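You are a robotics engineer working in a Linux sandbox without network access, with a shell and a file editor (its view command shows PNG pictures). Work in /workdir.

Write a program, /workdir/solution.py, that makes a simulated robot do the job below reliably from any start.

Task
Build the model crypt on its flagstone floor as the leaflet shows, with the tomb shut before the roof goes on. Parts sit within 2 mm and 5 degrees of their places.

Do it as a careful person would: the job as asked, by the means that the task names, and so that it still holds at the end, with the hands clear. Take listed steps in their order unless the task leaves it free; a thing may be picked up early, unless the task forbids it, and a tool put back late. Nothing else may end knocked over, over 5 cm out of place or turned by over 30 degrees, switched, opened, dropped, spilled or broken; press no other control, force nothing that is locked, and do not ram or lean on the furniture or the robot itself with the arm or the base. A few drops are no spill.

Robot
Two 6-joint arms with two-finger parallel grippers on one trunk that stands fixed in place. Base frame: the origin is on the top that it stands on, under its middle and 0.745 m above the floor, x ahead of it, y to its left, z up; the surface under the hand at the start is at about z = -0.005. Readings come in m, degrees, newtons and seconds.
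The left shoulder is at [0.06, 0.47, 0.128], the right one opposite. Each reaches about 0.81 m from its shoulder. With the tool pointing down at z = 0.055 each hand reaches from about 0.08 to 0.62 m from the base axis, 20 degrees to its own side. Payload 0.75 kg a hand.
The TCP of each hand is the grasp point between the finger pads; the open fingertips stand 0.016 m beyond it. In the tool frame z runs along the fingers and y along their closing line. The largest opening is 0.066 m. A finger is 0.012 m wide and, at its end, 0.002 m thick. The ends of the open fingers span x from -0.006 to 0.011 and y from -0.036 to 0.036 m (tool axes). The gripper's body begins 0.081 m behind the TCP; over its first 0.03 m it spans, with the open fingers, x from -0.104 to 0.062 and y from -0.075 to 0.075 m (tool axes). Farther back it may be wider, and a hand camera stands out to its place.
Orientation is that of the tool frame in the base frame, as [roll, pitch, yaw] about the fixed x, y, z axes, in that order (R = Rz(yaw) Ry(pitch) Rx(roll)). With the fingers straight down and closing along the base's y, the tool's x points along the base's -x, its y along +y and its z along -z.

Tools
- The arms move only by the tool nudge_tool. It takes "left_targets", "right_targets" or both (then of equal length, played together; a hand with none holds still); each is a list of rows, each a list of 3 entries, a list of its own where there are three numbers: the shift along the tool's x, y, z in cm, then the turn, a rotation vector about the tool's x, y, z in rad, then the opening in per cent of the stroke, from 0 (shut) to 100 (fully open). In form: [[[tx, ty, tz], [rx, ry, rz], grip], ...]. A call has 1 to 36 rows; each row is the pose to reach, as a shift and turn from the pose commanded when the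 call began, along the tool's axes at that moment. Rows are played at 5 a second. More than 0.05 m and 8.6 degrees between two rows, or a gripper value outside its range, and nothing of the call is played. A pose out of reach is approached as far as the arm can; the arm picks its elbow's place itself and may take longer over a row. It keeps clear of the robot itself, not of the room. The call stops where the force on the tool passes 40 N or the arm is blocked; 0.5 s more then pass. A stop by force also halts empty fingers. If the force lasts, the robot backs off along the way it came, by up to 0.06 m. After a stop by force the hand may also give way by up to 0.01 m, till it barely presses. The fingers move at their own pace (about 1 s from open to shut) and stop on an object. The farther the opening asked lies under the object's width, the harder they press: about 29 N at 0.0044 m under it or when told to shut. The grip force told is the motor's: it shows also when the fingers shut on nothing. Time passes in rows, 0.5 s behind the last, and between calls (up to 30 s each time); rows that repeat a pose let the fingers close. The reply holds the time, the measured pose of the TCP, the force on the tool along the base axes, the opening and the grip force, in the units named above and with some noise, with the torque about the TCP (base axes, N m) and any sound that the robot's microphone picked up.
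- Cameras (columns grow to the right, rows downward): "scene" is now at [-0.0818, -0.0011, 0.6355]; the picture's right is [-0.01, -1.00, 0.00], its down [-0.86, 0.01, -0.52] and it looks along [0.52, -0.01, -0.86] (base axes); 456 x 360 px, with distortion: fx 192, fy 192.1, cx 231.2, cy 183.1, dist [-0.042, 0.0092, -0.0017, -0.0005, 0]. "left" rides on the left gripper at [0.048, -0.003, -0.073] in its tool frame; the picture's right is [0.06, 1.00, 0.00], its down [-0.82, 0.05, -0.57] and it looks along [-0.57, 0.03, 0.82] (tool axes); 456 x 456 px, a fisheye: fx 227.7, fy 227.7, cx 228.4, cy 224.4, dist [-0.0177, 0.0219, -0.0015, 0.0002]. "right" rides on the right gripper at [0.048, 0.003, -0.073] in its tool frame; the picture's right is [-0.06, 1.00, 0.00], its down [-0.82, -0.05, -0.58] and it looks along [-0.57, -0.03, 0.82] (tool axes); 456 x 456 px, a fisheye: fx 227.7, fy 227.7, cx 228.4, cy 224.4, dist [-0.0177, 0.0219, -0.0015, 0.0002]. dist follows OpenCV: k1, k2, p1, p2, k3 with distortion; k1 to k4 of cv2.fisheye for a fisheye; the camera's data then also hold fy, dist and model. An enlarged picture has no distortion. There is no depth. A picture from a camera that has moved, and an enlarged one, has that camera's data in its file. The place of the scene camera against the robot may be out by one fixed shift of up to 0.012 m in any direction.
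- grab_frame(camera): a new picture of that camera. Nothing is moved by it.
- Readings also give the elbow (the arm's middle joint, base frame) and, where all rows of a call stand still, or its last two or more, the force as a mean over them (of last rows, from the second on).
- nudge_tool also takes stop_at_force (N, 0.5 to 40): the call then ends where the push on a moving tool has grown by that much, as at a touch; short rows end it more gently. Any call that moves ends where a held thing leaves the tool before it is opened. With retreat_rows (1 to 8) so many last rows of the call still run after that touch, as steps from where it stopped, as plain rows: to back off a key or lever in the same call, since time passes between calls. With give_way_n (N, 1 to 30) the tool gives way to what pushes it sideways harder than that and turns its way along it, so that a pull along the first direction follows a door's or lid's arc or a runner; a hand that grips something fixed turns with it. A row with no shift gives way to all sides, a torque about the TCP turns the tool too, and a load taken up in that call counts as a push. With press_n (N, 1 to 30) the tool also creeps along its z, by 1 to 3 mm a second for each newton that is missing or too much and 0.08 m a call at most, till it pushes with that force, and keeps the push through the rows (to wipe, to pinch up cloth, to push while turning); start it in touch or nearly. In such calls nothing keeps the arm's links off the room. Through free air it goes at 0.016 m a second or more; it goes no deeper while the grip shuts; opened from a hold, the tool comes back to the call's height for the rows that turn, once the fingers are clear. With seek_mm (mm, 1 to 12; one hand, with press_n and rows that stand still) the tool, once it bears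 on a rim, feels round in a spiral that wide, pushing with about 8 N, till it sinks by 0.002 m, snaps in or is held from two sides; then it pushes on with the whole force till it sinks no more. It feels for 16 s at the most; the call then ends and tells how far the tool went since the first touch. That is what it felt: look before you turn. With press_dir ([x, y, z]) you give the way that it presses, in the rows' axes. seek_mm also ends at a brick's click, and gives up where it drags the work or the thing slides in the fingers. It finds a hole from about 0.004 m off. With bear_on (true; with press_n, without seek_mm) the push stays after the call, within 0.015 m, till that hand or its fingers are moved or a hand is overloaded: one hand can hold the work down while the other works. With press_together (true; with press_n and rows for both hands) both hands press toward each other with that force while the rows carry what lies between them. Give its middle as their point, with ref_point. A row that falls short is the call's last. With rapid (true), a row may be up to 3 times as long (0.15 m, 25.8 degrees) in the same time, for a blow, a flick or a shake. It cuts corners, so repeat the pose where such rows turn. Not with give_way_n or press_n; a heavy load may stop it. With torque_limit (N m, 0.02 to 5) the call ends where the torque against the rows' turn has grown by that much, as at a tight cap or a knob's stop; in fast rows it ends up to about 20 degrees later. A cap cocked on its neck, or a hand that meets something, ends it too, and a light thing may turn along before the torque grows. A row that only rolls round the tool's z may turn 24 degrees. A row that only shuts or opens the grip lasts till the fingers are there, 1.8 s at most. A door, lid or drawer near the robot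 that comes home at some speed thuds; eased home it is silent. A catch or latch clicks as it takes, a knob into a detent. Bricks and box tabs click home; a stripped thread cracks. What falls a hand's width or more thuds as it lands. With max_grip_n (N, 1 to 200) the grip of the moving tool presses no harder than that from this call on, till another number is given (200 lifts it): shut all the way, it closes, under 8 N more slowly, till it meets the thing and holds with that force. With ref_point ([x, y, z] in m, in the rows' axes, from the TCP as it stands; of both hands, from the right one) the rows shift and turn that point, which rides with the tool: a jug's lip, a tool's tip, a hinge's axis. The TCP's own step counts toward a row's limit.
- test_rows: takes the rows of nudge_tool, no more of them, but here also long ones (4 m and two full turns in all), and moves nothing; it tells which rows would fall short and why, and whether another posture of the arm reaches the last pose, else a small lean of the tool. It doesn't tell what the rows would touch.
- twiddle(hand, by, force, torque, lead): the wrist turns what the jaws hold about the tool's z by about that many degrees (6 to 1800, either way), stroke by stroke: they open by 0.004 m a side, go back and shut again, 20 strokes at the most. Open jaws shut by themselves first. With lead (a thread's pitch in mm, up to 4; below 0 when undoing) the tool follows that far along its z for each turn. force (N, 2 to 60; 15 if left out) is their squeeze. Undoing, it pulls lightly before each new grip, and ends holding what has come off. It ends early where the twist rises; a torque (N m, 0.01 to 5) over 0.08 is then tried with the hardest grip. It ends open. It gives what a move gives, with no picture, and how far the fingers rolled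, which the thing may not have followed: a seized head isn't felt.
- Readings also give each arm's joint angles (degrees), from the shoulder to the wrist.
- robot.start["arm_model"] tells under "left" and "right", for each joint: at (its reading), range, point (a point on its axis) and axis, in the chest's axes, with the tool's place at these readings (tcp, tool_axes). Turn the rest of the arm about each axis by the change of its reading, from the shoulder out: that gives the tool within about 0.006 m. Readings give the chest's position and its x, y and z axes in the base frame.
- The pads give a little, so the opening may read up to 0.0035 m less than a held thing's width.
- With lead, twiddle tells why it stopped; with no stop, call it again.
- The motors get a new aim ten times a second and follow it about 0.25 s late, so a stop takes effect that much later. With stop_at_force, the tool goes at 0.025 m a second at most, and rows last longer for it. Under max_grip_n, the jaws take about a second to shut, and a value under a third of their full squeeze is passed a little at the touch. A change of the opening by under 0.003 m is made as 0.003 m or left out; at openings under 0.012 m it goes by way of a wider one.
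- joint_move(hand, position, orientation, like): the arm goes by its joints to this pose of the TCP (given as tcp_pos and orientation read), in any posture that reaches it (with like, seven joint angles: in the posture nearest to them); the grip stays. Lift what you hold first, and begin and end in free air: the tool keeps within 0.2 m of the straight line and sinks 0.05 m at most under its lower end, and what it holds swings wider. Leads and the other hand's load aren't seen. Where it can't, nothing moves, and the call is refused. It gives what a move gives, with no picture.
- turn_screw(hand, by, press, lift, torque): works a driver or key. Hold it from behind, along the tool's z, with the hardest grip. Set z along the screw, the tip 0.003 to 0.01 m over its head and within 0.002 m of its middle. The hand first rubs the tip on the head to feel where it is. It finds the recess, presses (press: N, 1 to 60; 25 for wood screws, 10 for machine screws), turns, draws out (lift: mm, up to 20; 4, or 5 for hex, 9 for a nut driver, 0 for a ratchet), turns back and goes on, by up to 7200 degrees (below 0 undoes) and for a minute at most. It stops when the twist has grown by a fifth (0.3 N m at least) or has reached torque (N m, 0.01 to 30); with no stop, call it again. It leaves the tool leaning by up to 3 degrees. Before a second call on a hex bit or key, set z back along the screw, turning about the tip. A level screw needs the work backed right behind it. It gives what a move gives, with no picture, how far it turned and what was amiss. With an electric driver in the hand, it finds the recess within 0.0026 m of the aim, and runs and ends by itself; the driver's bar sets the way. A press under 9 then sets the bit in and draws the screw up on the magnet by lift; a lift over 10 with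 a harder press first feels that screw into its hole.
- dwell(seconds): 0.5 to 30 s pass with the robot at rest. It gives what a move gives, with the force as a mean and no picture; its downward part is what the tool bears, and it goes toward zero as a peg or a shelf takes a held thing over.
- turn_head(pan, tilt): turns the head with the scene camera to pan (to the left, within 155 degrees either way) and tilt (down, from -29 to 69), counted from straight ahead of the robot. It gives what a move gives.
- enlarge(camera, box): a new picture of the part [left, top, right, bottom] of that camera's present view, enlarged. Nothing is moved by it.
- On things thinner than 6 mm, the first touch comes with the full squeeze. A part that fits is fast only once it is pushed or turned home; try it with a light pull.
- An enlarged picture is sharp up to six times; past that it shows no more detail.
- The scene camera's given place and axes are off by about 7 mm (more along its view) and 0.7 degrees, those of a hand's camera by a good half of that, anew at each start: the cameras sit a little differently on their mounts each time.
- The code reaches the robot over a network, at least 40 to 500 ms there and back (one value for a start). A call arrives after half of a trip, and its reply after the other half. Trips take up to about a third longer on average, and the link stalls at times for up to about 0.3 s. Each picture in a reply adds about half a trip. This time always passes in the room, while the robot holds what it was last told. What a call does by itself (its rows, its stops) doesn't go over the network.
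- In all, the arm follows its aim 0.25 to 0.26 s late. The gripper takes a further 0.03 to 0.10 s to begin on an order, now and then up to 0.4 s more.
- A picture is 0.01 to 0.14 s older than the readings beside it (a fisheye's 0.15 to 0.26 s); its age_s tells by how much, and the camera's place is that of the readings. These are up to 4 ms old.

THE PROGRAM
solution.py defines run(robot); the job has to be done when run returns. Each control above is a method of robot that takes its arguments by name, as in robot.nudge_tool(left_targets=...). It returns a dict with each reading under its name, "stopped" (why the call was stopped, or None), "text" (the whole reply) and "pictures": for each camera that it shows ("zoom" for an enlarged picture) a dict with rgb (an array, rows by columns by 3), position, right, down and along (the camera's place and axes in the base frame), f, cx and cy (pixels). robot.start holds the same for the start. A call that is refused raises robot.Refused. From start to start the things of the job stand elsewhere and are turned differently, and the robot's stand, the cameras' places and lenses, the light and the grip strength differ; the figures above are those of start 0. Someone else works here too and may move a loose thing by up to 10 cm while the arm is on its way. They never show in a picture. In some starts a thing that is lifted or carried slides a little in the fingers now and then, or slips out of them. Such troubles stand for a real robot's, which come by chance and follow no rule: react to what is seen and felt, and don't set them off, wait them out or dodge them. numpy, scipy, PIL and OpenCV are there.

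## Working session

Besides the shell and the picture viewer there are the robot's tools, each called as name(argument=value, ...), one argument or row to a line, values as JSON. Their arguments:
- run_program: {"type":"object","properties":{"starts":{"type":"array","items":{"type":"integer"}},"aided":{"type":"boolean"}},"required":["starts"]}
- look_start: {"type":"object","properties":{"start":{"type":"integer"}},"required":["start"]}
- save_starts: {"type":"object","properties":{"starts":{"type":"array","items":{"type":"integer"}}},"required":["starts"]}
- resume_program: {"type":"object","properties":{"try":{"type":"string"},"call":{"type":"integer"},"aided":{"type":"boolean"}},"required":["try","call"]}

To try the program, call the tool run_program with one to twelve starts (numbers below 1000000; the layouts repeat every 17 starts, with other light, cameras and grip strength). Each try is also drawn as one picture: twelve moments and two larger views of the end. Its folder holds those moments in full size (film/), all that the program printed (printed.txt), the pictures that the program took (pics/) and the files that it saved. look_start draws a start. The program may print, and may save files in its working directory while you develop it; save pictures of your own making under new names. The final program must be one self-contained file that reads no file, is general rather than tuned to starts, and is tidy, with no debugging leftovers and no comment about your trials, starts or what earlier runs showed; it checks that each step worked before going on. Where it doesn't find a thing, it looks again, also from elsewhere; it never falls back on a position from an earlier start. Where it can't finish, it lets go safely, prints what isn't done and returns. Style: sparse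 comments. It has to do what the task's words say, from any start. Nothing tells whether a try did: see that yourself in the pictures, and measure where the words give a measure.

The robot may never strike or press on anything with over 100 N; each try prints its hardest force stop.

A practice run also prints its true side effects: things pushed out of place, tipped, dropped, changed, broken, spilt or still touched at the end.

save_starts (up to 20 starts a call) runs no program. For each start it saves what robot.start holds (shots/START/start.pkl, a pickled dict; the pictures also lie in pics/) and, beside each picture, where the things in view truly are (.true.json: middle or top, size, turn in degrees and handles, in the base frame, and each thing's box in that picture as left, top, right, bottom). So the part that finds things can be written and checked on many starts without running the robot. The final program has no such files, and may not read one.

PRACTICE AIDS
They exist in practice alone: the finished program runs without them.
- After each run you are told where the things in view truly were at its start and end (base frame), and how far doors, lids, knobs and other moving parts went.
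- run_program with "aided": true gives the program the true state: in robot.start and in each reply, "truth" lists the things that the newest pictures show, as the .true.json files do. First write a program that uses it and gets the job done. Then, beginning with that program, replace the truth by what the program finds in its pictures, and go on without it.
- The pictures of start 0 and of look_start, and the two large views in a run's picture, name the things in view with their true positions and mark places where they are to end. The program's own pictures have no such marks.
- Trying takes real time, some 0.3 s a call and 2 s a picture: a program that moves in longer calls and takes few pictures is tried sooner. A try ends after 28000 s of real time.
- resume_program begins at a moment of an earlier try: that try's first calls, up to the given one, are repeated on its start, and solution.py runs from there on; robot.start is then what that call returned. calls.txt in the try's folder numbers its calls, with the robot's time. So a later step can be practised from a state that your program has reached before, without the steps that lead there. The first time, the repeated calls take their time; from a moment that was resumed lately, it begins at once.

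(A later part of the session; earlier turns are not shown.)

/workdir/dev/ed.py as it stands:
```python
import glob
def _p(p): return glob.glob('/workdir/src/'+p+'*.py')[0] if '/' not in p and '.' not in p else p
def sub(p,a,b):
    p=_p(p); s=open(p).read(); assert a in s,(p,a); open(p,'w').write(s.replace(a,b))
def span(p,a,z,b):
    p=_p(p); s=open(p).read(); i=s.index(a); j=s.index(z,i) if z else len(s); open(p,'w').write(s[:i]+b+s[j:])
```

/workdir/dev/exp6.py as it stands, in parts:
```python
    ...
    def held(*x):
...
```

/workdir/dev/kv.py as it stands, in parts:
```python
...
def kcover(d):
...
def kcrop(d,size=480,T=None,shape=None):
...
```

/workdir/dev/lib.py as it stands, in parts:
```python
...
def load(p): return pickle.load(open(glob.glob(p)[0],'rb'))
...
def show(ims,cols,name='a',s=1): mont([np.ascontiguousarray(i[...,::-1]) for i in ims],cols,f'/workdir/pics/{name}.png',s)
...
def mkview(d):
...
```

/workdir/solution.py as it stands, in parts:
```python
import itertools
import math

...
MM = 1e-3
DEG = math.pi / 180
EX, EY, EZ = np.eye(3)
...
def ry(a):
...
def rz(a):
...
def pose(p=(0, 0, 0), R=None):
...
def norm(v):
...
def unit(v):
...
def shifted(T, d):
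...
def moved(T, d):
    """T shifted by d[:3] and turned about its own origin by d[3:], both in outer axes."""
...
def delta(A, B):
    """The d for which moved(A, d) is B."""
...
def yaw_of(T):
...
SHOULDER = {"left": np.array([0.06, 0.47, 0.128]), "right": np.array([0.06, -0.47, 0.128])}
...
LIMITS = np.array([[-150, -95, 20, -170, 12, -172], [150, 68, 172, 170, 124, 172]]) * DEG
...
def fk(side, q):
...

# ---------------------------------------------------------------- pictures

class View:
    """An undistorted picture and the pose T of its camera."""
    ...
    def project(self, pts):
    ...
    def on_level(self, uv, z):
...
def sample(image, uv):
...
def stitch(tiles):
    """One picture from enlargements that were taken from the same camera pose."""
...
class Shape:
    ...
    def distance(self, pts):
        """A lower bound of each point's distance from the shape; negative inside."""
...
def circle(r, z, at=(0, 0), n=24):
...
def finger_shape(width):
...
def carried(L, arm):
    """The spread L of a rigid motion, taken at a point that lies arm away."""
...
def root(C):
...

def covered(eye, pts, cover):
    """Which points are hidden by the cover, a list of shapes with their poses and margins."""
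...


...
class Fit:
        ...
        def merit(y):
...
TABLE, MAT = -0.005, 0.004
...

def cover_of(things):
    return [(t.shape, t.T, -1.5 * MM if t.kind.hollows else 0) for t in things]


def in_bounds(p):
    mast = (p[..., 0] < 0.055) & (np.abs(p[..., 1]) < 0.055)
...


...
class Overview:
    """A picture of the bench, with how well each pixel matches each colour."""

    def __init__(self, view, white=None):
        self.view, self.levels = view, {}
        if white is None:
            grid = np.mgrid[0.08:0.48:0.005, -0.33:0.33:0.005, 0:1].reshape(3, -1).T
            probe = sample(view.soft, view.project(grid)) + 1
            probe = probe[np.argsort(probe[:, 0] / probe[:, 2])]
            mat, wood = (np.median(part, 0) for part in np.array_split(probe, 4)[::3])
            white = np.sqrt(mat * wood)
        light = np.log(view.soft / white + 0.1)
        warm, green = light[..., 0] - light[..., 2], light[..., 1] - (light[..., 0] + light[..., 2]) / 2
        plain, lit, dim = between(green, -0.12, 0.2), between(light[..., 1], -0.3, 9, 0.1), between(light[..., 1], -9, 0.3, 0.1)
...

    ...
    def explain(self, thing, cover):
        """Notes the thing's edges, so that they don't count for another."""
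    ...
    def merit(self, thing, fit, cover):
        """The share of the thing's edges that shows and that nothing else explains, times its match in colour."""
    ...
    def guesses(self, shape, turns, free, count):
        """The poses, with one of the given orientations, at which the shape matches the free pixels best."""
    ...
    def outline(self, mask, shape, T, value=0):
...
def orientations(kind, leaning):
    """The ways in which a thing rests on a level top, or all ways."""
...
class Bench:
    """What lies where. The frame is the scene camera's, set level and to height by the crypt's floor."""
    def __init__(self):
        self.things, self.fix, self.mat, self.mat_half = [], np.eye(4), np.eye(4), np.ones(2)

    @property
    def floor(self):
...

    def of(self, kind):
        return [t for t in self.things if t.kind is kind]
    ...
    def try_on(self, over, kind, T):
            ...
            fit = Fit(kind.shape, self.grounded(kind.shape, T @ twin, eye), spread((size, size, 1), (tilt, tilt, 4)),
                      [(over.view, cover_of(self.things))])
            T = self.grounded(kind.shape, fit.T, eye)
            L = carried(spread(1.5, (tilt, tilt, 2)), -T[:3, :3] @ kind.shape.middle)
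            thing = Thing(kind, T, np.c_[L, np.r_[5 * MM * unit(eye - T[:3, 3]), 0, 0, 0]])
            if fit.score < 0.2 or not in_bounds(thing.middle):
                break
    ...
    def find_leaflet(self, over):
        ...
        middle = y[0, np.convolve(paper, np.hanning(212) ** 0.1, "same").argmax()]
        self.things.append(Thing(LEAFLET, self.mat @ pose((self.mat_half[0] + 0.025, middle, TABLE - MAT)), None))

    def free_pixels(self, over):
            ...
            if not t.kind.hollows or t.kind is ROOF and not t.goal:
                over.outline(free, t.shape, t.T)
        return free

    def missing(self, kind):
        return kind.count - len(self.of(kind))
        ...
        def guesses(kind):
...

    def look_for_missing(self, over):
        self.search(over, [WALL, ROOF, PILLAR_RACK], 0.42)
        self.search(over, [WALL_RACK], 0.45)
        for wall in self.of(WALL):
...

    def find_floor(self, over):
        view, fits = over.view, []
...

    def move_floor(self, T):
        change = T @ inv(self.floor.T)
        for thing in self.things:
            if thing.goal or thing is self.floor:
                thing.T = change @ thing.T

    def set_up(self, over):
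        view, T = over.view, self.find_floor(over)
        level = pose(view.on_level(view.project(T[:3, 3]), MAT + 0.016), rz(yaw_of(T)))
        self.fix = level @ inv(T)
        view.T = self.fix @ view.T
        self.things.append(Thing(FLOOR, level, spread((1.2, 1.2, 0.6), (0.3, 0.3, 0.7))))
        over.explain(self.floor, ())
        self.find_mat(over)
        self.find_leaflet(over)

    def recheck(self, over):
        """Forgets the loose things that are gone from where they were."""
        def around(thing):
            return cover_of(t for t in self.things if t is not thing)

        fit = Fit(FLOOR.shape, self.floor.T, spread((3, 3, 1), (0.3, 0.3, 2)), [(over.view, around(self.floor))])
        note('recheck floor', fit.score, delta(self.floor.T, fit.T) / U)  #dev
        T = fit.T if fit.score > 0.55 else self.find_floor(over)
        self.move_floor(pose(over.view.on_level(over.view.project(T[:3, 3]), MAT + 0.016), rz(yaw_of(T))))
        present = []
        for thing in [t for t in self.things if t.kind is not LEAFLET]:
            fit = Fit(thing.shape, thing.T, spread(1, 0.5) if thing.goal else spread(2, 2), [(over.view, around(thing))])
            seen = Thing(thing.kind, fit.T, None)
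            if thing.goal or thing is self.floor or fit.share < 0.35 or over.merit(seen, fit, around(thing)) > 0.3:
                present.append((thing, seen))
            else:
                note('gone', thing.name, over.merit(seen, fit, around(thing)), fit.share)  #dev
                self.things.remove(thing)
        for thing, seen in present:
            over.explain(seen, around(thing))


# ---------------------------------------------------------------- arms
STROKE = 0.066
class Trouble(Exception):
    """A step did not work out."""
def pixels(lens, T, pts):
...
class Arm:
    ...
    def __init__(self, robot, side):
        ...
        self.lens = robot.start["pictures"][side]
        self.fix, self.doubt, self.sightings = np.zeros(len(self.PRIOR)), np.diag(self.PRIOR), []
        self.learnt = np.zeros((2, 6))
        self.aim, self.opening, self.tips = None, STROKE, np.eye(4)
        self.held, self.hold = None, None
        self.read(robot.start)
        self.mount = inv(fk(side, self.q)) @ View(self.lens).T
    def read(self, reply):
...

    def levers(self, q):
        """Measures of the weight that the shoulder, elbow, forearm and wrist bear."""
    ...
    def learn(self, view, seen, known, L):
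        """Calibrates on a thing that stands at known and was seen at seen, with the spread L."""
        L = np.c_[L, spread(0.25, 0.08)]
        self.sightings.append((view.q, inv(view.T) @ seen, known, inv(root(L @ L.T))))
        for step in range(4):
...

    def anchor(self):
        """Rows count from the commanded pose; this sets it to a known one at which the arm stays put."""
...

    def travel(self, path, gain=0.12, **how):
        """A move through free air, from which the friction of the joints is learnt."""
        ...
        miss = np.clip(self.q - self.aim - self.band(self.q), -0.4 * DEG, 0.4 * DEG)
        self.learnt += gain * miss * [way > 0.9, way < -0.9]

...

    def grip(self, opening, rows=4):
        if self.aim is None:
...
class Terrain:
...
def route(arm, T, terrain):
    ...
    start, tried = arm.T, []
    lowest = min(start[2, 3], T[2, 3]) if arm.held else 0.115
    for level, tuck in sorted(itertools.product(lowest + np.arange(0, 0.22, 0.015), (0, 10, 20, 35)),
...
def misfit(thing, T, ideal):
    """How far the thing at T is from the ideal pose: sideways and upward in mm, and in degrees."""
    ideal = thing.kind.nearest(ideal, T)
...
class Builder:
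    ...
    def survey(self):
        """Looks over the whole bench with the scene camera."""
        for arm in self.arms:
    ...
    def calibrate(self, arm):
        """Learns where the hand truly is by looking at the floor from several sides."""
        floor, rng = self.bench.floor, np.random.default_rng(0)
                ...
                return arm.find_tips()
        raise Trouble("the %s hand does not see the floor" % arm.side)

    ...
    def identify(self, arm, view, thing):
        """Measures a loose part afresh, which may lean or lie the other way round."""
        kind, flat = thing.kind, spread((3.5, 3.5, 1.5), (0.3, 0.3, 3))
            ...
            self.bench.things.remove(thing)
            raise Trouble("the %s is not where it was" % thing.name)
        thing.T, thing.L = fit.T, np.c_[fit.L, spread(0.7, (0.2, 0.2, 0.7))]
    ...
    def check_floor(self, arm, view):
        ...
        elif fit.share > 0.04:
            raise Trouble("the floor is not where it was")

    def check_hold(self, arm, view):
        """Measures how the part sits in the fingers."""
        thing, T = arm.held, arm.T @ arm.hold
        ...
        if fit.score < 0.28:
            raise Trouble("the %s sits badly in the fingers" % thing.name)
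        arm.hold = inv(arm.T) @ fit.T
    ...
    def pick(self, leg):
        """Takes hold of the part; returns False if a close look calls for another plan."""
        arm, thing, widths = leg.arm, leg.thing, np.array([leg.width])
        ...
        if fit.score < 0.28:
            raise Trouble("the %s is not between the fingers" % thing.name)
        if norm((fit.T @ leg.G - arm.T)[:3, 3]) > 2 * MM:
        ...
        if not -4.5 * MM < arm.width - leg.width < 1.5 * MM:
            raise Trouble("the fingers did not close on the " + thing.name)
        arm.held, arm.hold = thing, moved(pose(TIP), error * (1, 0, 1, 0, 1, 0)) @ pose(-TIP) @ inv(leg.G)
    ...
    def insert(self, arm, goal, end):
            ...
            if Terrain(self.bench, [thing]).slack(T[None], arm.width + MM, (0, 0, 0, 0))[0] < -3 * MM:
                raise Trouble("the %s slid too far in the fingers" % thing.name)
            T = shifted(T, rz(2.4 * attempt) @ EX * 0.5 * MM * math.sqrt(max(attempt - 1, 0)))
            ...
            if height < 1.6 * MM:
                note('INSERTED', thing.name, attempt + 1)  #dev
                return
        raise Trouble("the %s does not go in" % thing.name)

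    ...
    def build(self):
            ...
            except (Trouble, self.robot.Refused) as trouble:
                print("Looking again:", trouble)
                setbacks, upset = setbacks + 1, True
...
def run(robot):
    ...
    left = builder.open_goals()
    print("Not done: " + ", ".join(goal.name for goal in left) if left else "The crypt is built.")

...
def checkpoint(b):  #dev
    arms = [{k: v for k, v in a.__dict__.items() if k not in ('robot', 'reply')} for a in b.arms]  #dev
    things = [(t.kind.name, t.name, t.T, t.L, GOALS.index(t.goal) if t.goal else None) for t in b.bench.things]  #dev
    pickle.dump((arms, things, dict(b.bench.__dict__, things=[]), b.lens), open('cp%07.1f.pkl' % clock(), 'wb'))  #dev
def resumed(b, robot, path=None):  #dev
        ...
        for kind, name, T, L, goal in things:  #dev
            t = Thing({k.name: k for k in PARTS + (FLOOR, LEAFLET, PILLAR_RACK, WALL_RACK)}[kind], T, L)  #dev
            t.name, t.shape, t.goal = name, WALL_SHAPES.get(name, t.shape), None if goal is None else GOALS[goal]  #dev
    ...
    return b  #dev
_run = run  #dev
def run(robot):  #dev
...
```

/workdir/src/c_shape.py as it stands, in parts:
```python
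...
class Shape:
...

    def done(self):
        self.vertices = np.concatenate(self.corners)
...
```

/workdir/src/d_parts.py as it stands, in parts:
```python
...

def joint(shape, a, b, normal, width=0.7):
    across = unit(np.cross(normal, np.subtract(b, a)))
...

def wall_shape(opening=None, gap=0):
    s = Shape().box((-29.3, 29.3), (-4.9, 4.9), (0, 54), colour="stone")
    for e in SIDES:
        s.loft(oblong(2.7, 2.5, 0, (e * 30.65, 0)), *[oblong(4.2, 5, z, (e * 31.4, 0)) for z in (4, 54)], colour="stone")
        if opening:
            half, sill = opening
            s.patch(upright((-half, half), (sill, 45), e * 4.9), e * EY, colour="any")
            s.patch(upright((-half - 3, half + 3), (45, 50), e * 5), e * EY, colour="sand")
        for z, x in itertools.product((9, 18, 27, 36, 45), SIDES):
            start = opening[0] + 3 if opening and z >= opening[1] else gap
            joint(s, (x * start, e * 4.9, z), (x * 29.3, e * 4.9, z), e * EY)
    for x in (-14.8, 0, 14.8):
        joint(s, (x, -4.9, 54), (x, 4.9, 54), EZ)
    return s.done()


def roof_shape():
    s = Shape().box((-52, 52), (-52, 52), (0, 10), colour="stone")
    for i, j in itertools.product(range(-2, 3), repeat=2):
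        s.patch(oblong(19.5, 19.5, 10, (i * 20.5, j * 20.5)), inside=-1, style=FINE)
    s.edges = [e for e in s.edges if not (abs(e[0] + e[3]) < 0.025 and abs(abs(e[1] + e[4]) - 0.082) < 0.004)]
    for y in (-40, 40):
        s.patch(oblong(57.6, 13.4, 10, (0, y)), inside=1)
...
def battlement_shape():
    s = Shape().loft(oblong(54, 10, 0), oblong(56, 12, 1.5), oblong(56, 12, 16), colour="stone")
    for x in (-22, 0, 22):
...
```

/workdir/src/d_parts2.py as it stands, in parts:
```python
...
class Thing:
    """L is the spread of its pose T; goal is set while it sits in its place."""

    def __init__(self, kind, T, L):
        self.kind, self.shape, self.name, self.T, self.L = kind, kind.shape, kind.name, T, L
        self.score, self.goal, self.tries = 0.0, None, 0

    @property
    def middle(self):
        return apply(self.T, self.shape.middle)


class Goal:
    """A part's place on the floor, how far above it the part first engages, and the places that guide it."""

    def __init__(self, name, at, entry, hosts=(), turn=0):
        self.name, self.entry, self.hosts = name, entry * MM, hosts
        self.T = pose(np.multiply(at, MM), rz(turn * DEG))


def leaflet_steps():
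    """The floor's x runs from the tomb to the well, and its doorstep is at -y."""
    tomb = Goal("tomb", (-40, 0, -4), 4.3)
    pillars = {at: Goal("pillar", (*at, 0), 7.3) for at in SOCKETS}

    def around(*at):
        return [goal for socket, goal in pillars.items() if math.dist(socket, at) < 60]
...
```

```bash
cd /workdir/dev
python3 - <<'E'
from ed import *
P='/workdir/src/d_parts.py'
span(P,'def wall_shape','def roof_shape','''def wall_shape(opening=None, gap=0):
    """opening: half width and sill. gap: half width of a strip whose look is not known."""
    half, sill = opening or (gap, 0)
    s = Shape().box((-29.2, 29.2), (-4.85, 4.85), (0.4, 54), colour="stone")
    for e in SIDES:
        s.loft(oblong(3, 2.8, 0, (e * 30.7, 0)), *[oblong(4.2, 5.2, z, (e * 31.3, 0)) for z in (2.5, 54)], colour="stone")
        if opening:
            s.patch(upright((-half, half), (sill, 45), e * 4.85), e * EY, colour="any")
            s.patch(upright((-half - 3, half + 3), (45, 50), e * 5), e * EY, colour="sand")
        for z, side in itertools.product(range(0, 54, 9), SIDES):
            start = (half + 3 * bool(opening)) * (z >= sill)
            if z:
                joint(s, (side * start, e * 4.85, z), (side * 29.2, e * 4.85, z), e * EY)
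            for x in (0, 14.8) if z % 18 else (7.4, 22.2):
                if x >= start and x + side > 0:
                    joint(s, (side * x, e * 4.85, z + 1), (side * x, e * 4.85, z + 8), e * EY)
    for x in (-14.8, 0, 14.8):
        joint(s, (x, -4.85, 54), (x, 4.85, 54), EZ)
    return s.done()


''')
sub(P,'width=0.7','width=0.9')
sub(P,'oblong(54, 10, 0), oblong(56, 12, 1.5)','oblong(53.6, 9.6, 0), oblong(56, 12, 2.4)')
sub('c_shape','''    def done(self):''','''    def add(self, shape, T):
        e, R = np.array(shape.edges), T[:3, :3].T
        self.edges += list(np.c_[apply(T, e[:, :3]), apply(T, e[:, 3:6]), e[:, 6:15] @ np.kron(np.eye(3), R), e[:, 15]])
        self.planes += [np.c_[p[:, :3] @ R, p[:, 3] + p[:, :3] @ R @ T[:3, 3]] for p in shape.planes]
        self.corners += [apply(T, corners) for corners in shape.corners]
        return self

    def done(self):''')
E
cat > t1.py <<'E'
from kv import *
import copy
ends=copy.copy(PILLAR.shape); ends.cache={}; ends.edges=[e for e in ends.edges if not 0<=(e[2]+e[5])/2<=.056]
ims=[]
for run in ('014_start102','014_start103','016_start102','015_start102','015_start103'):
    for f in sorted(glob.glob(f'../runs/{run}/k*.pkl')):
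        d=pickle.load(open(f,'rb')); s=[t for t in d['things'] if t[2]]
        if s and 'pillar' in s[0][0] and d['tag'] in('identify','hold') and (abs(d['T'][2,2])<.5 or d['tag']=='hold' and d['tool'][2,2]>-.8):
            d['v']=mkview(d['view']); S=[(d['v'],kcover(d))]
            F=[Fit(PILLAR.shape,d['T']@tw,spread(1,1),S,even=True) for tw in (np.eye(4),PILLAR.twin)]
            print(run[:3],f[-7:-4],d['tag'],['%.2f'%x.score for x in F],['%.2f'%Fit(ends,x.T,spread(.2,.1),S,False).score for x in F]); ims.append(kcrop(d,300))
show(ims[:15],5)
E
rm -f ../pics/a.png; python3 t1.py
```

```text
014 020 identify ['0.64', '0.60'] ['0.39', '0.21']
014 021 hold ['0.55', '0.48'] ['0.48', '0.22']
014 022 hold ['0.56', '0.44'] ['0.70', '0.31']
014 027 identify ['0.69', '0.59'] ['0.63', '0.13']
014 028 hold ['0.60', '0.47'] ['0.72', '0.31']
014 027 identify ['0.55', '0.48'] ['0.64', '0.08']
014 028 hold ['0.49', '0.41'] ['0.62', '0.13']
016 021 identify ['0.60', '0.56'] ['0.31', '0.14']
016 028 hold ['0.50', '0.43'] ['0.36', '0.16']
015 020 identify ['0.63', '0.58'] ['0.39', '0.16']
015 021 hold ['0.57', '0.45'] ['0.61', '0.23']
015 026 identify ['0.58', '0.51'] ['0.69', '0.11']
015 027 hold ['0.52', '0.45'] ['0.68', '0.13']
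015 026 identify ['0.57', '0.51'] ['0.32', '0.10']
015 027 hold ['0.52', '0.45'] ['0.52', '0.34']
```

```bash
cd /workdir/dev && cp -r ../src ../src_v1 && python3 - <<'E'
from ed import *
# ---- bench
sub('f_survey','''    def __init__(self, view, white=None):
        self.view, self.levels = view, {}
        if white is None:
            grid = np.mgrid[0.08:0.48:0.005, -0.33:0.33:0.005, 0:1].reshape(3, -1).T
            probe = sample(view.soft, view.project(grid)) + 1
            probe = probe[np.argsort(probe[:, 0] / probe[:, 2])]
            mat, wood = (np.median(part, 0) for part in np.array_split(probe, 4)[::3])
            white = np.sqrt(mat * wood)
        light = np.log(view.soft / white + 0.1)
''','''    def __init__(self, view, like=None, screens=()):
        """like is an overview that gives the white balance; screens are shapes and poses that hide the bench."""
        self.view, self.screens, self.levels = view, screens, {}
        if like:
            grid = view.on_level(np.mgrid[0.1:0.9:0.02, 0.1:0.7:0.02].reshape(2, -1).T * view.size, 0)
            here, there = (sample(v.soft, v.project(grid)) + 1 for v in (view, like.view))
            self.white = like.white * np.median(here / there, 0)
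        else:
            grid = np.mgrid[0.08:0.48:0.005, -0.33:0.33:0.005, 0:1].reshape(3, -1).T
            probe = sample(view.soft, view.project(grid)) + 1
            probe = probe[np.argsort(probe[:, 0] / probe[:, 2])]
            mat, wood = (np.median(part, 0) for part in np.array_split(probe, 4)[::3])
            self.white = np.sqrt(mat * wood)
        light = np.log(view.soft / self.white + 0.1)
''')
sub('f_survey','''np.eye(4), np.eye(4), np.ones(2)
''','''np.eye(4), np.eye(4), np.ones(2)
        self.lost_at, self.mistakes = np.zeros(3), []
''')
sub('f_survey','''    def of(self, kind):''','''    @property
    def built(self):
        return [t for t in self.things if t.goal or t is self.floor]

    def crypt(self):
        """The floor and what is built on it, as one shape."""
        shape = Shape()
        for thing in self.built:
            shape.add(thing.shape, inv(self.floor.T) @ thing.T)
        return shape.done()

    def cover(self, *subjects):
        return [(t.shape, t.T, -1.5 * MM if t.kind.hollows else 0) for t in self.things if t not in subjects]

    def forget(self, thing):
        self.things.remove(thing)
        self.lost_at = thing.middle

    def of(self, kind):''')
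span('f_survey','def cover_of','def in_bounds','')
sub('f_survey','cover_of(self.things)','self.cover()')
sub('f_survey','''            if fit.score < 0.2 or not in_bounds(thing.middle):''','''            mistaken = sum(t.kind is kind and norm(t.middle - thing.middle) < 0.012 for t in self.mistakes)
            if fit.score < 0.2 + 0.15 * mistaken or not in_bounds(thing.middle):''')
sub('f_survey','''                over.outline(free, t.shape, t.T)
''','''                over.outline(free, t.shape, t.T)
        for shape, T in over.screens:
            over.outline(free, shape, T)
''')
sub('f_survey','''        for thing in self.things:
            if thing.goal or thing is self.floor:
                thing.T = change @ thing.T
''','''        for thing in self.built:
            thing.T = change @ thing.T
''')
span('f_survey','    def find_floor','    def move_floor','''    def find_floor(self, over, shape):
        view, fits, free = over.view, [], np.ones(over.known.shape, np.float32)
        for T in over.guesses(FLOOR.shape, orientations(FLOOR, False), free if self.things else self.free_pixels(over), 4):
            L = np.c_[spread(5, (0.6, 0.6, 3)), np.r_[0.012 * unit(view.T[:3, 3] - T[:3, 3]), 0, 0, 0]]
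            fits += [Fit(shape, T @ pose(R=rz(turn * DEG)), L, [(view, ())]) for turn in (-3, 3, 177, 183)]
        if not fits or max(f.score for f in fits) < 0.3:
            raise Trouble("the floor is not in sight")
        return Fit(shape, max(fits, key=lambda f: f.score).T, spread(20, 2), [(view, ())], False)

''')
sub('f_survey','self.find_floor(over)\n        level','self.find_floor(over, FLOOR.shape).T\n        level')
span('f_survey','    def recheck','','''    def recheck(self, over):
        """Finds the floor afresh, and forgets the loose things that are gone from where they were."""
        view = over.view
        fit = Fit(self.crypt(), self.floor.T, spread((3, 3, 1), (0.3, 0.3, 2)), [(view, self.cover(*self.built))])
        note('recheck floor', fit.score, delta(self.floor.T, fit.T) / U)  #dev
        if fit.score < 0.55:
            with contextlib.suppress(Trouble):
                fit = max(fit, self.find_floor(over, self.crypt()), key=lambda f: f.score)
        self.move_floor(pose(view.on_level(view.project(fit.T[:3, 3]), MAT + 0.016), rz(yaw_of(fit.T))))
        for thing in [t for t in self.things if t not in self.built and t.kind is not LEAFLET and t.middle[2] < 0.13]:
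            fit = Fit(thing.shape, thing.T, spread(2, 2), [(view, self.cover(thing))])
            if thing in self.mistakes or fit.share > 0.35 and over.merit(Thing(thing.kind, fit.T), fit, self.cover(thing)) < 0.3:
                note('gone', thing.name, fit.score, fit.share)  #dev
                self.forget(thing)

    def account(self, over):
        """Notes the edges of all known things."""
        for thing in self.things:
            if thing.kind is not LEAFLET:
                fit = Fit(thing.shape, thing.T, spread(1.5, 1), [(over.view, self.cover(thing))])
                over.explain(Thing(thing.kind, fit.T), self.cover(thing))
''')
sub('f_survey','        over.explain(self.floor, ())\n','')
sub('f_survey','''    def look_for_missing(self, over):
''','''    def look_for_missing(self, over):
        self.account(over)
''')
sub('f_survey',', TABLE - MAT)), None))',', TABLE - MAT))))')
sub('/workdir/src/d_parts2.py','def __init__(self, kind, T, L):','def __init__(self, kind, T, L=None):')
sub('a_geom','import itertools\n','import contextlib\nimport itertools\n')
# ---- arm
sub('g_arm','''    def anchor(self):''','''    def back_off(self):
        """Rises a little after a stop, when the commanded pose is known only roughly."""
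        up = fk(self.side, self.q)[2, :3]
        rows = [[(up * cm).tolist(), [0, 0, 0], 100 * self.opening / STROKE] for cm in (1, 2, 3, 4)]
        self.read(self.robot.nudge_tool(**{self.side + "_targets": rows}))

    def anchor(self):''')
sub('g_arm','''    def grip(self''','''    def rise(self, height, pace=0.01):
        self.travel(self.line(self.T, shifted(self.T, height * EZ)), pace=pace)

    def grip(self''')
sub('h_plan','min(start[2, 3], T[2, 3]) if arm.held','min(start[2, 3], T[2, 3]) + 0.025 if arm.held')
E
cat > ../src/i_build.py <<'E'


# ---------------------------------------------------------------- the job

def ball(centre, radius):
    return centre + radius * unit(np.array(list(itertools.product((-1, 0, 1), repeat=3)), float))


def home(arm):
    return pose((0.39, SHOULDER[arm.side][1], 0.22), ry(math.pi))


def best(fits, lead=0.0):
    """The best of the fits, the first being given a lead."""
    return max(fits, key=lambda fit: fit.score + lead * (fit is fits[0]))


def misfit(thing, T, ideal):
    """How far the thing at T is from the ideal pose: sideways and upward in mm, and in degrees."""
    ideal = thing.kind.nearest(ideal, T)
    shift = (apply(T, thing.shape.middle) - apply(ideal, thing.shape.middle)) / MM
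    turn = delta(ideal, T)[3:] * (1, 1, thing.kind.fold != ROUND)
    return np.array([norm(shift[:2]), abs(shift[2]), norm(turn) / DEG])


class Builder:
    def __init__(self, robot):
        self.robot, self.bench = robot, Bench()
        self.arms = [Arm(robot, side) for side in SHOULDER]
        self.lens, self.overview, self.inspected = None, None, True

    # getting about

    def move(self, arm, T, opening=None):
        for other in self.arms:
            if other is not arm:
                self.park(other)
        arm.travel(route(arm, T, Terrain(self.bench, [arm.held])), opening=opening)
        arm.bias = np.zeros(6)

    def park(self, arm):
        if norm(arm.T[:3, 3] - home(arm)[:3, 3]) > 0.04:
            arm.travel(route(arm, home(arm), Terrain(self.bench, [arm.held])))
        if arm.held:
            arm.held.T = arm.T @ arm.hold

    def look_at(self, arm, target, radius, distance, swing=0, tilt=20, roll=0):
        """Looks at the target with the hand's camera, tilted as near to tilt as the arm allows."""
        out = target - SHOULDER[arm.side]
        tilts = sorted(range(-40, 61, 5), key=lambda t: abs(t - tilt))
        turns = [rz(math.atan2(out[1], out[0]) + swing * DEG) @ ry((180 - t) * DEG) @ rz(roll * DEG) for t in tilts]
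        poses = np.array([pose(target - R @ (arm.eye[:3, 3] + distance * unit((-0.3, 0, 0.95))), R) for R in turns])
        q = arm.joints(poses)
        room = np.minimum(q - LIMITS[0] - (0, 0, 20 * DEG, 0, 0, 0), LIMITS[1] - q).min(1)
        slack = Terrain(self.bench).slack(poses, STROKE, (0, 5, 5, 0))
        self.move(arm, poses[np.argmax(np.minimum(room, 0.05) + 20 * np.minimum(slack, 0.01))], STROKE)
        return arm.look(ball(target, radius))

    # finding

    def survey(self):
        """Looks over the whole bench with the scene camera."""
        for arm in self.arms:
            self.park(arm)
        if self.lens is None:
            self.robot.turn_head(pan=0, tilt=58)
            self.robot.dwell(seconds=0.5)
            self.lens = self.robot.grab_frame(camera="scene")["pictures"]["scene"]
        pts = np.mgrid[-0.01:0.65:0.02, -0.6:0.61:0.02, 0:1].reshape(3, -1).T
        uv = pixels(self.lens, View(self.lens).T, pts[np.abs(pts[:, 1]) < 0.36 + pts[:, 0]])
        stride = np.array(self.lens["rgb"].shape[1::-1]) / 6.6
        middles = uv.min(0) + (np.unique((uv - uv.min(0)) // stride, axis=0) + 0.5) * stride
        view = View(stitch([enlarge(self.robot, "scene", self.lens, middle, 1 / 5.8) for middle in middles]))
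        view.T = self.bench.fix @ view.T
        self.overview = Overview(view)
        if self.bench.things:
            self.bench.recheck(self.overview)
        else:
            self.bench.set_up(self.overview)
        self.bench.look_for_missing(self.overview)
        note('survey', keep('survey', view, self, None), {k.name: self.bench.missing(k) for k in PARTS + (WALL_RACK, PILLAR_RACK) if self.bench.missing(k)}, [(t.name, round(float(t.score), 2)) for t in self.bench.things if 0 < t.score < .45 and not t.goal])  #dev

    def hunt(self, swing):
        """Looks for missing parts with the hands' cameras, first near where one was lost."""
        spots = [(x, y, MAT) for x in (0.14, 0.31, 0.48) for y in (-0.38, -0.19, 0, 0.19, 0.38) if x > 0.2 or 0 < abs(y) < 0.3]
        spots.append(apply(self.bench.floor.T, (0.02, 0, 0)))
        for spot in sorted(np.array(spots), key=lambda p: norm(p - self.bench.lost_at)):
            if not any(map(self.bench.missing, PARTS)):
                return
            arm = self.arms[int(spot[1] < swing / 200)]
            view = self.look_at(arm, spot, 0.14, 0.29, swing, 10)
            self.bench.look_for_missing(Overview(view, self.overview, [(finger_shape(arm.width), arm.T)]))
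            note('hunt', spot / MM, keep('hunt', view, self, arm), {k.name: self.bench.missing(k) for k in PARTS if self.bench.missing(k)}, self.bench.things[-1].score)  #dev

    def calibrate(self, arm):
        """Learns where the hand truly is by looking at the floor from several sides."""
        floor, rng = self.bench.floor.T, np.random.default_rng(0)
        shape = self.bench.crypt()
        tiles = [pose((i * 19.6 * MM, j * 19.4 * MM, 0)) for i, j in itertools.product((-1, 0, 1), repeat=2)]
        for angles in ((0, 20, 0), (-15, 30, 70), (10, 30, 150), (15, 30, -70), (0, 45, -10),
                       (0, 10, 40), (-10, 35, -40), (20, 25, 20)):
            view = self.look_at(arm, floor[:3, 3], 0.13, 0.25 if arm.sightings else 0.28, *angles)
            sights, L = [(view, self.cover(arm, *self.bench.built))], compact(arm.uncertainty(floor[:3, 3]))
            starts = [moved(floor, 0.7 * L @ rng.normal(size=6)) for _ in range(30 if len(arm.sightings) < 2 else 6)]
            fit = best([Fit(shape, T, L / 2, sights) for T in [floor] + starts])
            fit = best([Fit(shape, fit.T @ tile, spread(5, 2), sights, False) for tile in tiles])
            note('cal', arm.side, fit.score, delta(floor, fit.T) / U)  #dev
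            if fit.score > 0.42:
                arm.learn(view, fit.T, floor, fit.L)
            if arm.calibrated:
                return arm.find_tips()
        raise Trouble("the %s hand does not see the floor" % arm.side)

    # measuring

    def cover(self, arm, *subjects):
        if arm.held:
            arm.held.T = arm.T @ arm.hold
        return self.bench.cover(*subjects) + [(finger_shape(arm.width), arm.T, 0.7 * MM)]

    def sight(self, arm, view, thing, T, L):
        """Fits the thing near T; L is the spread about its middle."""
        L = carried(L, -T[:3, :3] @ thing.shape.middle)
        return Fit(thing.shape, T, L, [(view, self.cover(arm, thing))], even=True)

    def identify(self, arm, view, thing):
        """Measures a loose part afresh, which may lean or lie the other way round."""
        kind, flat = thing.kind, spread((3.5, 3.5, 1.5), (0.3, 0.3, 3))
        level = kind.levelled(thing.T)
        fit = best([self.sight(arm, view, thing, shifted(level, d), flat) for d in [0 * EX] + list(MM * np.array(circle(5, 0, n=4)))])
        fit = best([self.sight(arm, view, thing, kind.levelled(fit.T) @ twin, flat) for twin in kind.twins(fit.T)], 0.01)
        starts = [fit.T, thing.T]
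        first = fit.score  #dev
        if fit.score < 0.48 or np.abs(thing.T[2, :3]).max() < 0.99:
            axes = rz(math.atan2(*thing.T[1::-1, 2]) if abs(thing.T[2, 2]) < 0.99 else yaw_of(thing.T)).T[:2]
            starts += [kind.turned(thing.T, axis * angle * DEG) for axis in axes for angle in (-28, -14, 14, 28)]
        leaning = best([self.sight(arm, view, thing, T, spread(4, 6)) for T in starts])
        if leaning.score > fit.score + 0.06:
            fit = best([self.sight(arm, view, thing, leaning.T @ twin, spread(1.5, 3)) for twin in kind.twins(leaning.T)], 0.01)
        note('identify', thing.name, first, leaning.score, fit.share, delta(thing.T, fit.T) / U, keep('identify', view, self, arm, thing, fit.T))  #dev
        if fit.score < 0.34 or fit.share < 0.2:
            self.bench.mistakes.append(thing)
            raise Trouble("the %s is not where it was" % thing.name)
        thing.T = fit.T

    def check_neighbours(self, arm, view, thing):
        for other in self.bench.things:
            if other is not thing and not other.goal and other.kind not in (FLOOR, LEAFLET):
                if other.shape.distance(apply(inv(other.T), [thing.middle]))[0] < 0.05:
                    fit = self.sight(arm, view, other, other.T, spread(2.5, 1.5))
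                    if fit.score > 0.42 and fit.share > 0.25:
                        other.T = fit.T

    def check_crypt(self, arm, view):
        """Measures where the floor stands with all that is built on it."""
        floor, shape, sights = self.bench.floor.T, self.bench.crypt(), [(view, self.cover(arm, *self.bench.built))]
        fit = Fit(shape, floor, compact(np.c_[spread(1, 0.3), arm.uncertainty(floor[:3, 3])]), sights)
        if fit.score < 0.45:
            fit = best([fit, Fit(shape, floor, spread((4, 4, 2), (0.4, 0.4, 2)), sights)], 0.05)
        note('  crypt', fit.score, fit.n, delta(floor, fit.T) / U)  #dev
        if fit.n > 60:
            if fit.score < 0.3:
                raise Trouble("the floor is not where it was")
            self.bench.move_floor(fit.T)

    def check_hold(self, arm, view):
        """Measures how the part sits in the fingers."""
        def near(T, shift, turn):
            L = carried(spread((shift, 0.6, shift), (1.2, turn, 1.2), arm.T[:3, :3]), T[:3, 3] - pinch[:3, 3])
            return Fit(thing.shape, T, L, [(view, self.cover(arm, thing))], even=True)

        thing, T, pinch = arm.held, arm.T @ arm.hold, arm.T @ pose(TIP - 4 * MM * EZ)
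        fit = best([near(T, 1, 1.5), near(T, 1, 6), near(T, 4, 6)], 0.015)
        if fit.score < 0.42:
            slides = [pinch @ pose(EZ * z * MM, ry(a * DEG)) @ inv(pinch) for a in range(-75, 76, 15) for z in (0, 7)]
            fit = best([fit] + [near(slide @ T, 4, 6) for slide in slides], 0.05)
        note('  hold', fit.score, delta(arm.hold, inv(arm.T) @ fit.T) / U, keep('hold', view, self, arm, thing, fit.T))  #dev
        if fit.score < 0.28 or arm.width < 4 * MM:
            raise Trouble("the %s sits badly in the fingers" % thing.name)
        thing.T, arm.hold = fit.T, inv(arm.T) @ fit.T

    def check_seated(self, arm, view, thing):
        """Tells whether a part sits in its place, or None if it is hidden."""
        ideal = thing.kind.nearest(self.bench.floor.T @ thing.goal.T, thing.T)
        snug = self.sight(arm, view, thing, ideal, spread((0.7, 0.7, 0.25), (0.5, 0.5, 2)))
        fit = best([snug, self.sight(arm, view, thing, thing.T, spread(2, 3.5))], 0.06)
        off = misfit(thing, fit.T, ideal)
        note('  seated', thing.name, snug.score, fit.score, snug.share, off)  #dev
        if snug.share < 0.2:
            return None
        if fit.score > 0.3:
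            thing.T = fit.T
        return bool(fit.score > 0.24 and np.all(off < np.array((1.6, 1.8, 4)) * (1 if thing.tries < 3 else 1.25)))

    def inspect(self):
        """Looks over the crypt, from more sides where there is doubt, and takes misplaced parts for loose again."""
        centre, parts = apply(self.bench.floor.T, (0, 0, 0.04)), self.bench.built[1:]
        near, far = sorted(self.arms, key=lambda a: norm(a.T[:3, 3] - centre))
        verdicts = {thing: [] for thing in parts}
        for arm, swing in ((near, 0), (near, 25), (far, 0)):
            view = self.look_at(arm, centre, 0.115, 0.21, swing, 20 + swing / 2)
            self.check_crypt(arm, view)
            for thing in parts:
                verdicts[thing].append(self.check_seated(arm, view, thing))
            parts = [t for t in parts if verdicts[t].count(False) >= max(verdicts[t].count(True), 1)]
            note('INSPECT', [t.name for t in parts], keep('inspect', view, self, arm))  #dev
            if not parts:
                break
        roofed = any(t.kind is ROOF and t not in parts for t in self.bench.built)
        for thing in parts:
            if not (roofed and np.all(thing.goal.T[:3, 3] < (0.01, 1, 0.05))):
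                print("The %s is out of its place." % thing.name)
                thing.goal = None
        self.inspected = True

    # handling

    def hover(self, arm, T, pts, within):
        """Brings the tool down onto T through free air, again until the points that ride with it land true."""
        for tries in range(7):
            aim = moved(T, arm.bias)
            above = shifted(aim, EZ * 2.5 * MM)
            arm.follow(arm.line(arm.T, above) + arm.line(above, aim), pace=0.006)
            miss = apply(arm.T, pts) - apply(T, pts)
            arm.bias -= delta(T, arm.T) * (0.3, 0.3, 0.5, 0.3, 0.3, 0.3)
            if norm(miss * (1, 1, 0.3)).max() < within * (1 + 0.12 * tries):
                break
        note('  hover', tries + 1, miss.mean(0) / MM, arm.bias / U)  #dev

    def lower(self, arm, T, bottom, give=4 * MM):
        """Sinks toward the height bottom over the tool pose T until the part bears; returns the height reached."""
        height = level = arm.T[2, 3] - T[2, 3]
        while level > bottom and height - level < give:
            level = max(min(level - 2 * MM, height - 8 * MM), bottom)
            arm.follow(arm.line(arm.T, moved(shifted(T, EZ * level), arm.bias)), pace=0.004)
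            height = arm.T[2, 3] - T[2, 3]
            note('  lower', level / MM, delta(T, arm.T) / U)  #dev
        return height

    def pick(self, leg):
        """Takes hold of the part; returns False if a close look calls for another plan."""
        arm, thing, widths = leg.arm, leg.thing, np.array([leg.width])
        thing.T = leg.start
        planned = thing.T @ leg.G
        planned_tier = Terrain(self.bench, [thing]).tiers(planned[None], widths)[0]
        rise = np.clip(0.012 - Terrain(self.bench).slack(planned[None], STROKE, (0, 3, 3, 0))[0], 0.04, 0.1)
        self.move(arm, shifted(planned, EZ * rise), STROKE)
        view = arm.look(ball(thing.middle, thing.shape.radius + 0.015))
        self.identify(arm, view, thing)
        self.check_neighbours(arm, view, thing)
        T = thing.T @ leg.G
        tier, change = Terrain(self.bench, [thing]).tiers(T[None], widths)[0], delta(planned, T)
        if tier > max(planned_tier, 1) or norm(change[3:]) > 10 * DEG or not np.isfinite(strain(arm, T[None])[0]):
            return False
        above = shifted(T, EZ * (arm.T[2, 3] - T[2, 3] - 5 * MM))
        clear = apply(thing.T, thing.shape.vertices)[:, 2].max() - apply(T, TIP)[2] + 3 * MM
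        near = shifted(T, EZ * (clear + 4 * MM)) if tier else T
        arm.travel(arm.line(arm.T, above) + arm.line(above, near), pace=0.012, wait=2,
                   opening=min(leg.width + 2 * TIERS[tier][0], STROKE))
        if tier:
            self.hover(arm, shifted(T, EZ * clear), TIP[None], 1.1 * MM)
            arm.follow(arm.line(arm.T, moved(T, arm.bias)), pace=0.006)
        view = arm.look(ball(thing.middle, thing.shape.radius))
        fit = self.sight(arm, view, thing, thing.T, spread(1, (0.3, 0.3, 0.8)))
        note('  down', tier, fit.score, delta(thing.T, fit.T) / U, delta(T, arm.T) / U)  #dev
        if fit.score < 0.28:
            raise Trouble("the %s is not between the fingers" % thing.name)
        if norm((fit.T @ leg.G - arm.T)[:3, 3]) > 1.8 * MM:
            self.hover(arm, fit.T @ leg.G, TIP[None], 1.4 * MM)
        error = delta(pose(TIP), inv(arm.T) @ fit.T @ leg.G @ pose(TIP))
        arm.grip(0, 4)
        note('  grip', arm.width / MM, error / U)  #dev
        if not -4.5 * MM < arm.width - leg.width < 1.5 * MM:
            arm.grip(min(max(arm.width, leg.width) + 6 * MM, STROKE))
            raise Trouble("the fingers did not close on the " + thing.name)
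        arm.held, arm.hold = thing, moved(pose(TIP), error * (1, 0, 1, 0, 1, 0)) @ pose(-TIP) @ inv(leg.G)
        return True

    def look_below(self, arm, end):
        shape = arm.held.shape
        view = arm.look(np.r_[apply(arm.T @ arm.hold, shape.vertices), ball(end[:3, 3], shape.radius + 0.025)])
        self.check_hold(arm, view)
        return view

    def guided(self, goal, thing):
        """The goal's pose, shifted and turned toward the parts that take the thing."""
        floor = self.bench.floor.T
        ideal = thing.kind.nearest(floor @ goal.T, thing.T)
        meant, found = [], []
        for host in (t for t in self.bench.things if t.goal in goal.hosts):
            place = host.kind.nearest(floor @ host.goal.T, host.T)
            pts = [(0, 0, 0.056)] if host.kind is PILLAR else apply(inv(place), ball(ideal[:3, 3], 0.02))
            meant += list(apply(place, pts))
            found += list(apply(host.T, pts))
        if not meant:
            return ideal
        a, b = meant - np.mean(meant, 0), found - np.mean(found, 0)
        turn = np.cross(a, b)[:, 2].sum() / (np.sum(a[:, :2] ** 2) + 1e-9)
        return moved(ideal, 0.7 * np.r_[(np.mean(found, 0) - np.mean(meant, 0))[:2], 0, 0, 0, turn])

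    def take_aim(self, arm, goal, hosts=()):
        """The tool pose that seats the held part, and how far above their seat the part's corners are."""
        thing = arm.held
        view = self.look_below(arm, self.bench.floor.T @ goal.T)
        self.check_crypt(arm, view)
        for host in self.bench.built:
            if host.goal in hosts and self.check_seated(arm, view, host) is False and not self.inspected:
                raise Trouble("the %s may be out of its place" % host.name)
        end = self.guided(goal, thing)
        T = end @ inv(arm.hold)
        if Terrain(self.bench, [thing]).slack(T[None], arm.width + MM, (0, 0, 0, 0))[0] < -3 * MM:
            raise Trouble("the %s slid too far in the fingers" % thing.name)
        return T, (apply(thing.T, thing.shape.vertices) - apply(end, thing.shape.vertices))[:, 2]

    def seat(self, arm, goal):
        """Pushes on as long as the part sinks, and tells whether it got home."""
        last, stalls = np.inf, 0
        while True:
            T, heights = self.take_aim(arm, goal)
            top = heights.max()
            note('  seat', top / MM, heights.mean() / MM, delta(T, arm.T) / U)  #dev
            if heights.mean() < 1.3 * MM and top < 2.5 * MM:
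                self.lower(arm, T, -3.5 * MM)
                return True
            inside = top < goal.entry - 5 * MM
            stalls, last = stalls + (top > last - MM), min(top, last)
            if top > goal.entry - 1.2 * MM or stalls > 2 * inside:
                return False
            self.lower(arm, T, max(top - (30 if inside else 7) * MM, -5 * MM), (4 + 3 * stalls) * MM)

    def insert(self, arm, goal, end):
        thing = arm.held
        self.move(arm, shifted(end @ inv(arm.hold), EZ * (goal.entry + 0.012)))
        foot = thing.shape.vertices[thing.shape.vertices[:, 2] < thing.shape.low[2] + MM]
        inward = unit((SHOULDER[arm.side] - end[:3, 3]) * (1, 1, 0))
        for attempt in range(12):
            T, _ = self.take_aim(arm, goal, goal.hosts)
            around = rz(2.4 * attempt) @ EX * 0.7 * MM * math.sqrt(max(attempt - 1, 0))
            self.hover(arm, shifted(T, around + EZ * (goal.entry + 2 * MM)), apply(arm.hold, foot), 0.85 * MM)
            self.inspected = False
            # In one quick stroke the part is in before the arm can stray; a pressed arm gives way outward.
            stroke = MM * inward + EZ * (T[2, 3] + goal.entry - 6.5 * MM - arm.T[2, 3])
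            arm.follow([arm.joints(moved(shifted(arm.T, stroke), arm.bias))])
            if self.seat(arm, goal):
                note('INSERTED', thing.name, attempt + 1)  #dev
                return
            arm.rise(T[2, 3] + goal.entry + 8 * MM - arm.T[2, 3], 0.004)
        raise Trouble("the %s does not go in" % thing.name)

    def release(self, arm):
        thing, T = arm.held, arm.T
        thing.T = T @ arm.hold
        tier = Terrain(self.bench, [thing]).tiers(shifted(T, 2 * MM * EZ)[None], np.array([arm.width + MM]))[0]
        arm.follow([arm.q], rest=0)
        arm.held = None
        arm.grip(min(arm.width + MM + 2 * TIERS[min(tier, 2)][0], STROKE), 3)
        arm.rise(0.045)

    def set_down(self, arm, T, rise):
        """Lowers the part onto the bench, which it should meet at the tool pose T."""
        end = T @ arm.hold
        self.move(arm, shifted(T, rise * EZ))
        with contextlib.suppress(Trouble):
            self.look_below(arm, end)
        T = end @ inv(arm.hold)
        if self.lower(arm, T, 8 * MM) < 12 * MM:
            self.lower(arm, T, -5 * MM, 2.5 * MM)
        self.release(arm)

    def carry_out(self, leg):
        arm, thing = leg.arm, leg.thing
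        note('LEG', arm.side, thing.name, 'to', leg.goal and leg.goal.T[:3, 3] / MM, leg.cost, np.arccos(-np.array([(X @ leg.G)[2, 2] for X in (leg.start, leg.end)]).clip(-1, 1)) / DEG)  #dev
        if not self.pick(leg):
            return
        mishap(self, leg)  #dev
        if not leg.goal:
            return self.set_down(arm, leg.end @ inv(arm.hold), 0.015)
        self.insert(arm, leg.goal, leg.end)
        thing.goal, thing.tries = leg.goal, thing.tries + 1
        self.release(arm)
        view = arm.look(ball(thing.middle, thing.shape.radius + 0.025))
        self.check_crypt(arm, view)
        seated = self.check_seated(arm, view, thing)
        keep('seated', view, self, arm, thing, thing.T)  #dev
        if not seated:
            self.inspect()

    # recovering

    def withdraw(self, arm):
        """Gets the hand off the work, and finds out whether it still holds its part."""
        if arm.reply["stopped"]:
            arm.back_off()
        elif arm.held and arm.T[2, 3] < 0.15:
            arm.rise(0.15 - arm.T[2, 3], 0.006)
        if arm.held:
            arm.grip(0, 5)
            arm.held.goal, arm.held.T = None, arm.T @ arm.hold
            if arm.width < 4 * MM:
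                print("The %s slipped out." % arm.held.name)
                self.bench.forget(arm.held)
                arm.held, self.inspected = None, False

    def put_away(self, arm):
        """Puts what the hand holds down in a free place."""
        terrain = Terrain(self.bench, [arm.held])
        places = stopovers(arm.held.kind, [arm], terrain)
        tools = np.concatenate([place.poses for place in places]) @ inv(arm.hold)
        cost = strain(arm, tools) + 4 * tools[:, 2, 2] + 4.0 ** terrain.tiers(tools, np.full(len(tools), arm.width))
        cost += np.repeat([place.extra for place in places], arm.held.kind.fold)
        self.set_down(arm, tools[cost.argmin()], 0.03)

    def take_stock(self, setbacks):
        for arm in self.arms:
            self.withdraw(arm)
        self.survey()
        for arm in self.arms:
            if arm.held:
                self.put_away(arm)
        for arm in self.arms[::-1]:
            if setbacks % 5 == 4:
                arm.unlearn()
            if not arm.calibrated:
                self.calibrate(arm)
        self.hunt((0, 25, -25)[setbacks // 2 % 3])
        if not self.inspected:
            self.inspect()

    # the whole

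    def open_goals(self):
        done = [t.goal for t in self.bench.things]
        return [goal for goal in GOALS if goal not in done]

    def advance(self, setbacks):
        """Makes one move of the leaflet's first unfinished step."""
        todo = self.open_goals()
        if not self.inspected and (not todo or todo[0].name == "roof"):
            return self.inspect()
        goals = [goal for step in STEPS for goal in step if todo[0] in step and goal in todo]
        self.carry_out(next_leg(self.bench, self.arms, goals, max(setbacks - 1, 0)))

    def build(self):
        fewest, setbacks, idle, upset = len(GOALS), 0, 0, True
        while idle < 20 and (self.open_goals() or not self.inspected):
            idle += 1
            try:
                if upset:
                    self.take_stock(setbacks)
                    upset = False
                checkpoint(self)  #dev
                self.advance(setbacks)
            except (Trouble, self.robot.Refused) as trouble:
                print("Looking again:", trouble)
                setbacks, upset = setbacks + 1, True
            if len(self.open_goals()) < fewest:
                fewest, setbacks, idle = len(self.open_goals()), 0, 0

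    def finish(self):
        for arm in 2 * self.arms:
            with contextlib.suppress(Trouble, self.robot.Refused):
                self.withdraw(arm)
                if arm.held:
                    self.put_away(arm)
                self.park(arm)


def run(robot):
    builder = Builder(robot)
    builder = resumed(builder, robot)  #dev
    try:
        builder.build()
    finally:
        builder.finish()
    left = builder.open_goals()
    print("Not done: " + ", ".join(goal.name for goal in left) if left else "The crypt is built.")
E
python3 - <<'E'
from ed import *
sub('g_arm','''        self.fix, self.doubt, self.sightings = np.zeros(len(self.PRIOR)), np.diag(self.PRIOR), []
        self.learnt = np.zeros((2, 6))
        self.aim, self.opening, self.tips = None, STROKE, np.eye(4)
        self.held, self.hold = None, None
''','''        self.learnt, self.bias = np.zeros((2, 6)), np.zeros(6)
        self.aim, self.opening = None, STROKE
        self.held, self.hold = None, None
        self.unlearn()
''')
sub('g_arm','''    def levers(self, q):''','''    def unlearn(self):
        self.fix, self.doubt, self.sightings, self.tips = np.zeros(len(self.PRIOR)), np.diag(self.PRIOR), [], np.eye(4)

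    @property
    def calibrated(self):
        return len(self.sightings) >= 5

    def levers(self, q):''')
sub('g_arm','''        L = np.c_[L, spread(0.25, 0.08)]
        self.sightings.append((view.q, inv(view.T) @ seen, known, inv(root(L @ L.T))))''','''        self.sightings.append((view.q, inv(view.T) @ seen, known, inv(compact(np.c_[L, spread(0.25, 0.08)]))))''')
sub('g_arm','def travel(self, path, gain=0.12, **how):','def travel(self, path, **how):')
sub('g_arm','+= gain * miss','+= 0.12 * miss')
sub('e_fit','def covered(','''def compact(L):
    return root(L @ L.T)


def covered(''')
# Thing.L is no longer needed
P='/workdir/src/d_parts2.py'
span(P,'    """L is the spread','        self.score, self.goal','''    """A thing at the pose T; goal is set while it sits in its place."""

    def __init__(self, kind, T):
        self.kind, self.shape, self.name, self.T = kind, kind.shape, kind.name, T
''')
span('f_survey','            L = carried(spread(1.5, (tilt','            mistaken','            thing = Thing(kind, T)\n')
sub('f_survey','Thing(FLOOR, level, spread((1.2, 1.2, 0.6), (0.3, 0.3, 0.7)))','Thing(FLOOR, level)')
sub('z_dev','t.T, t.L, GOALS','t.T, None, GOALS')
sub('z_dev','[kind], T, L)','[kind], T)')
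sub('z_dev','dict(b.bench.__dict__, things=[])','dict(b.bench.__dict__, things=[], mistakes=[])')
sub('z_dev','_run = run','def mishap(b, leg): pass  #dev\n_run = run')
E
cd .. && cat src/*.py > solution.py && python3 -c "
import solution,pickle
s=pickle.load(open('shots/0/start.pkl','rb')); print([k for k in s])"; python3 -m pyflakes solution.py 2>&1 | head; grep -n "\.L\b" src/*.py | cut -c1-140
```

```text
['stopped', 'text', 'clock', 'left_tcp_pos', 'left_orientation', 'left_ft_force', 'left_torque', 'left_gripper_width', 'left_gripper_force', 'left_joint angles', 'left_elbow', 'right_tcp_pos', 'right_orientation', 'right_ft_force', 'right_torque', 'right_gripper_width', 'right_gripper_force', 'right_joint angles', 'right_elbow', 'chest position', 'chest axes', 'head pan, tilt', 'pictures', 'arm_model']
python3.13: No module named pyflakes
src/e_fit.py:111:        self.T, self.score, self.n, self.share, self.L = T, 0.0, 0, 0.0, L
src/e_fit.py:167:        self.L = L @ root(inv(H))
src/i_build.py:109:                arm.learn(view, fit.T, floor, fit.L)
```

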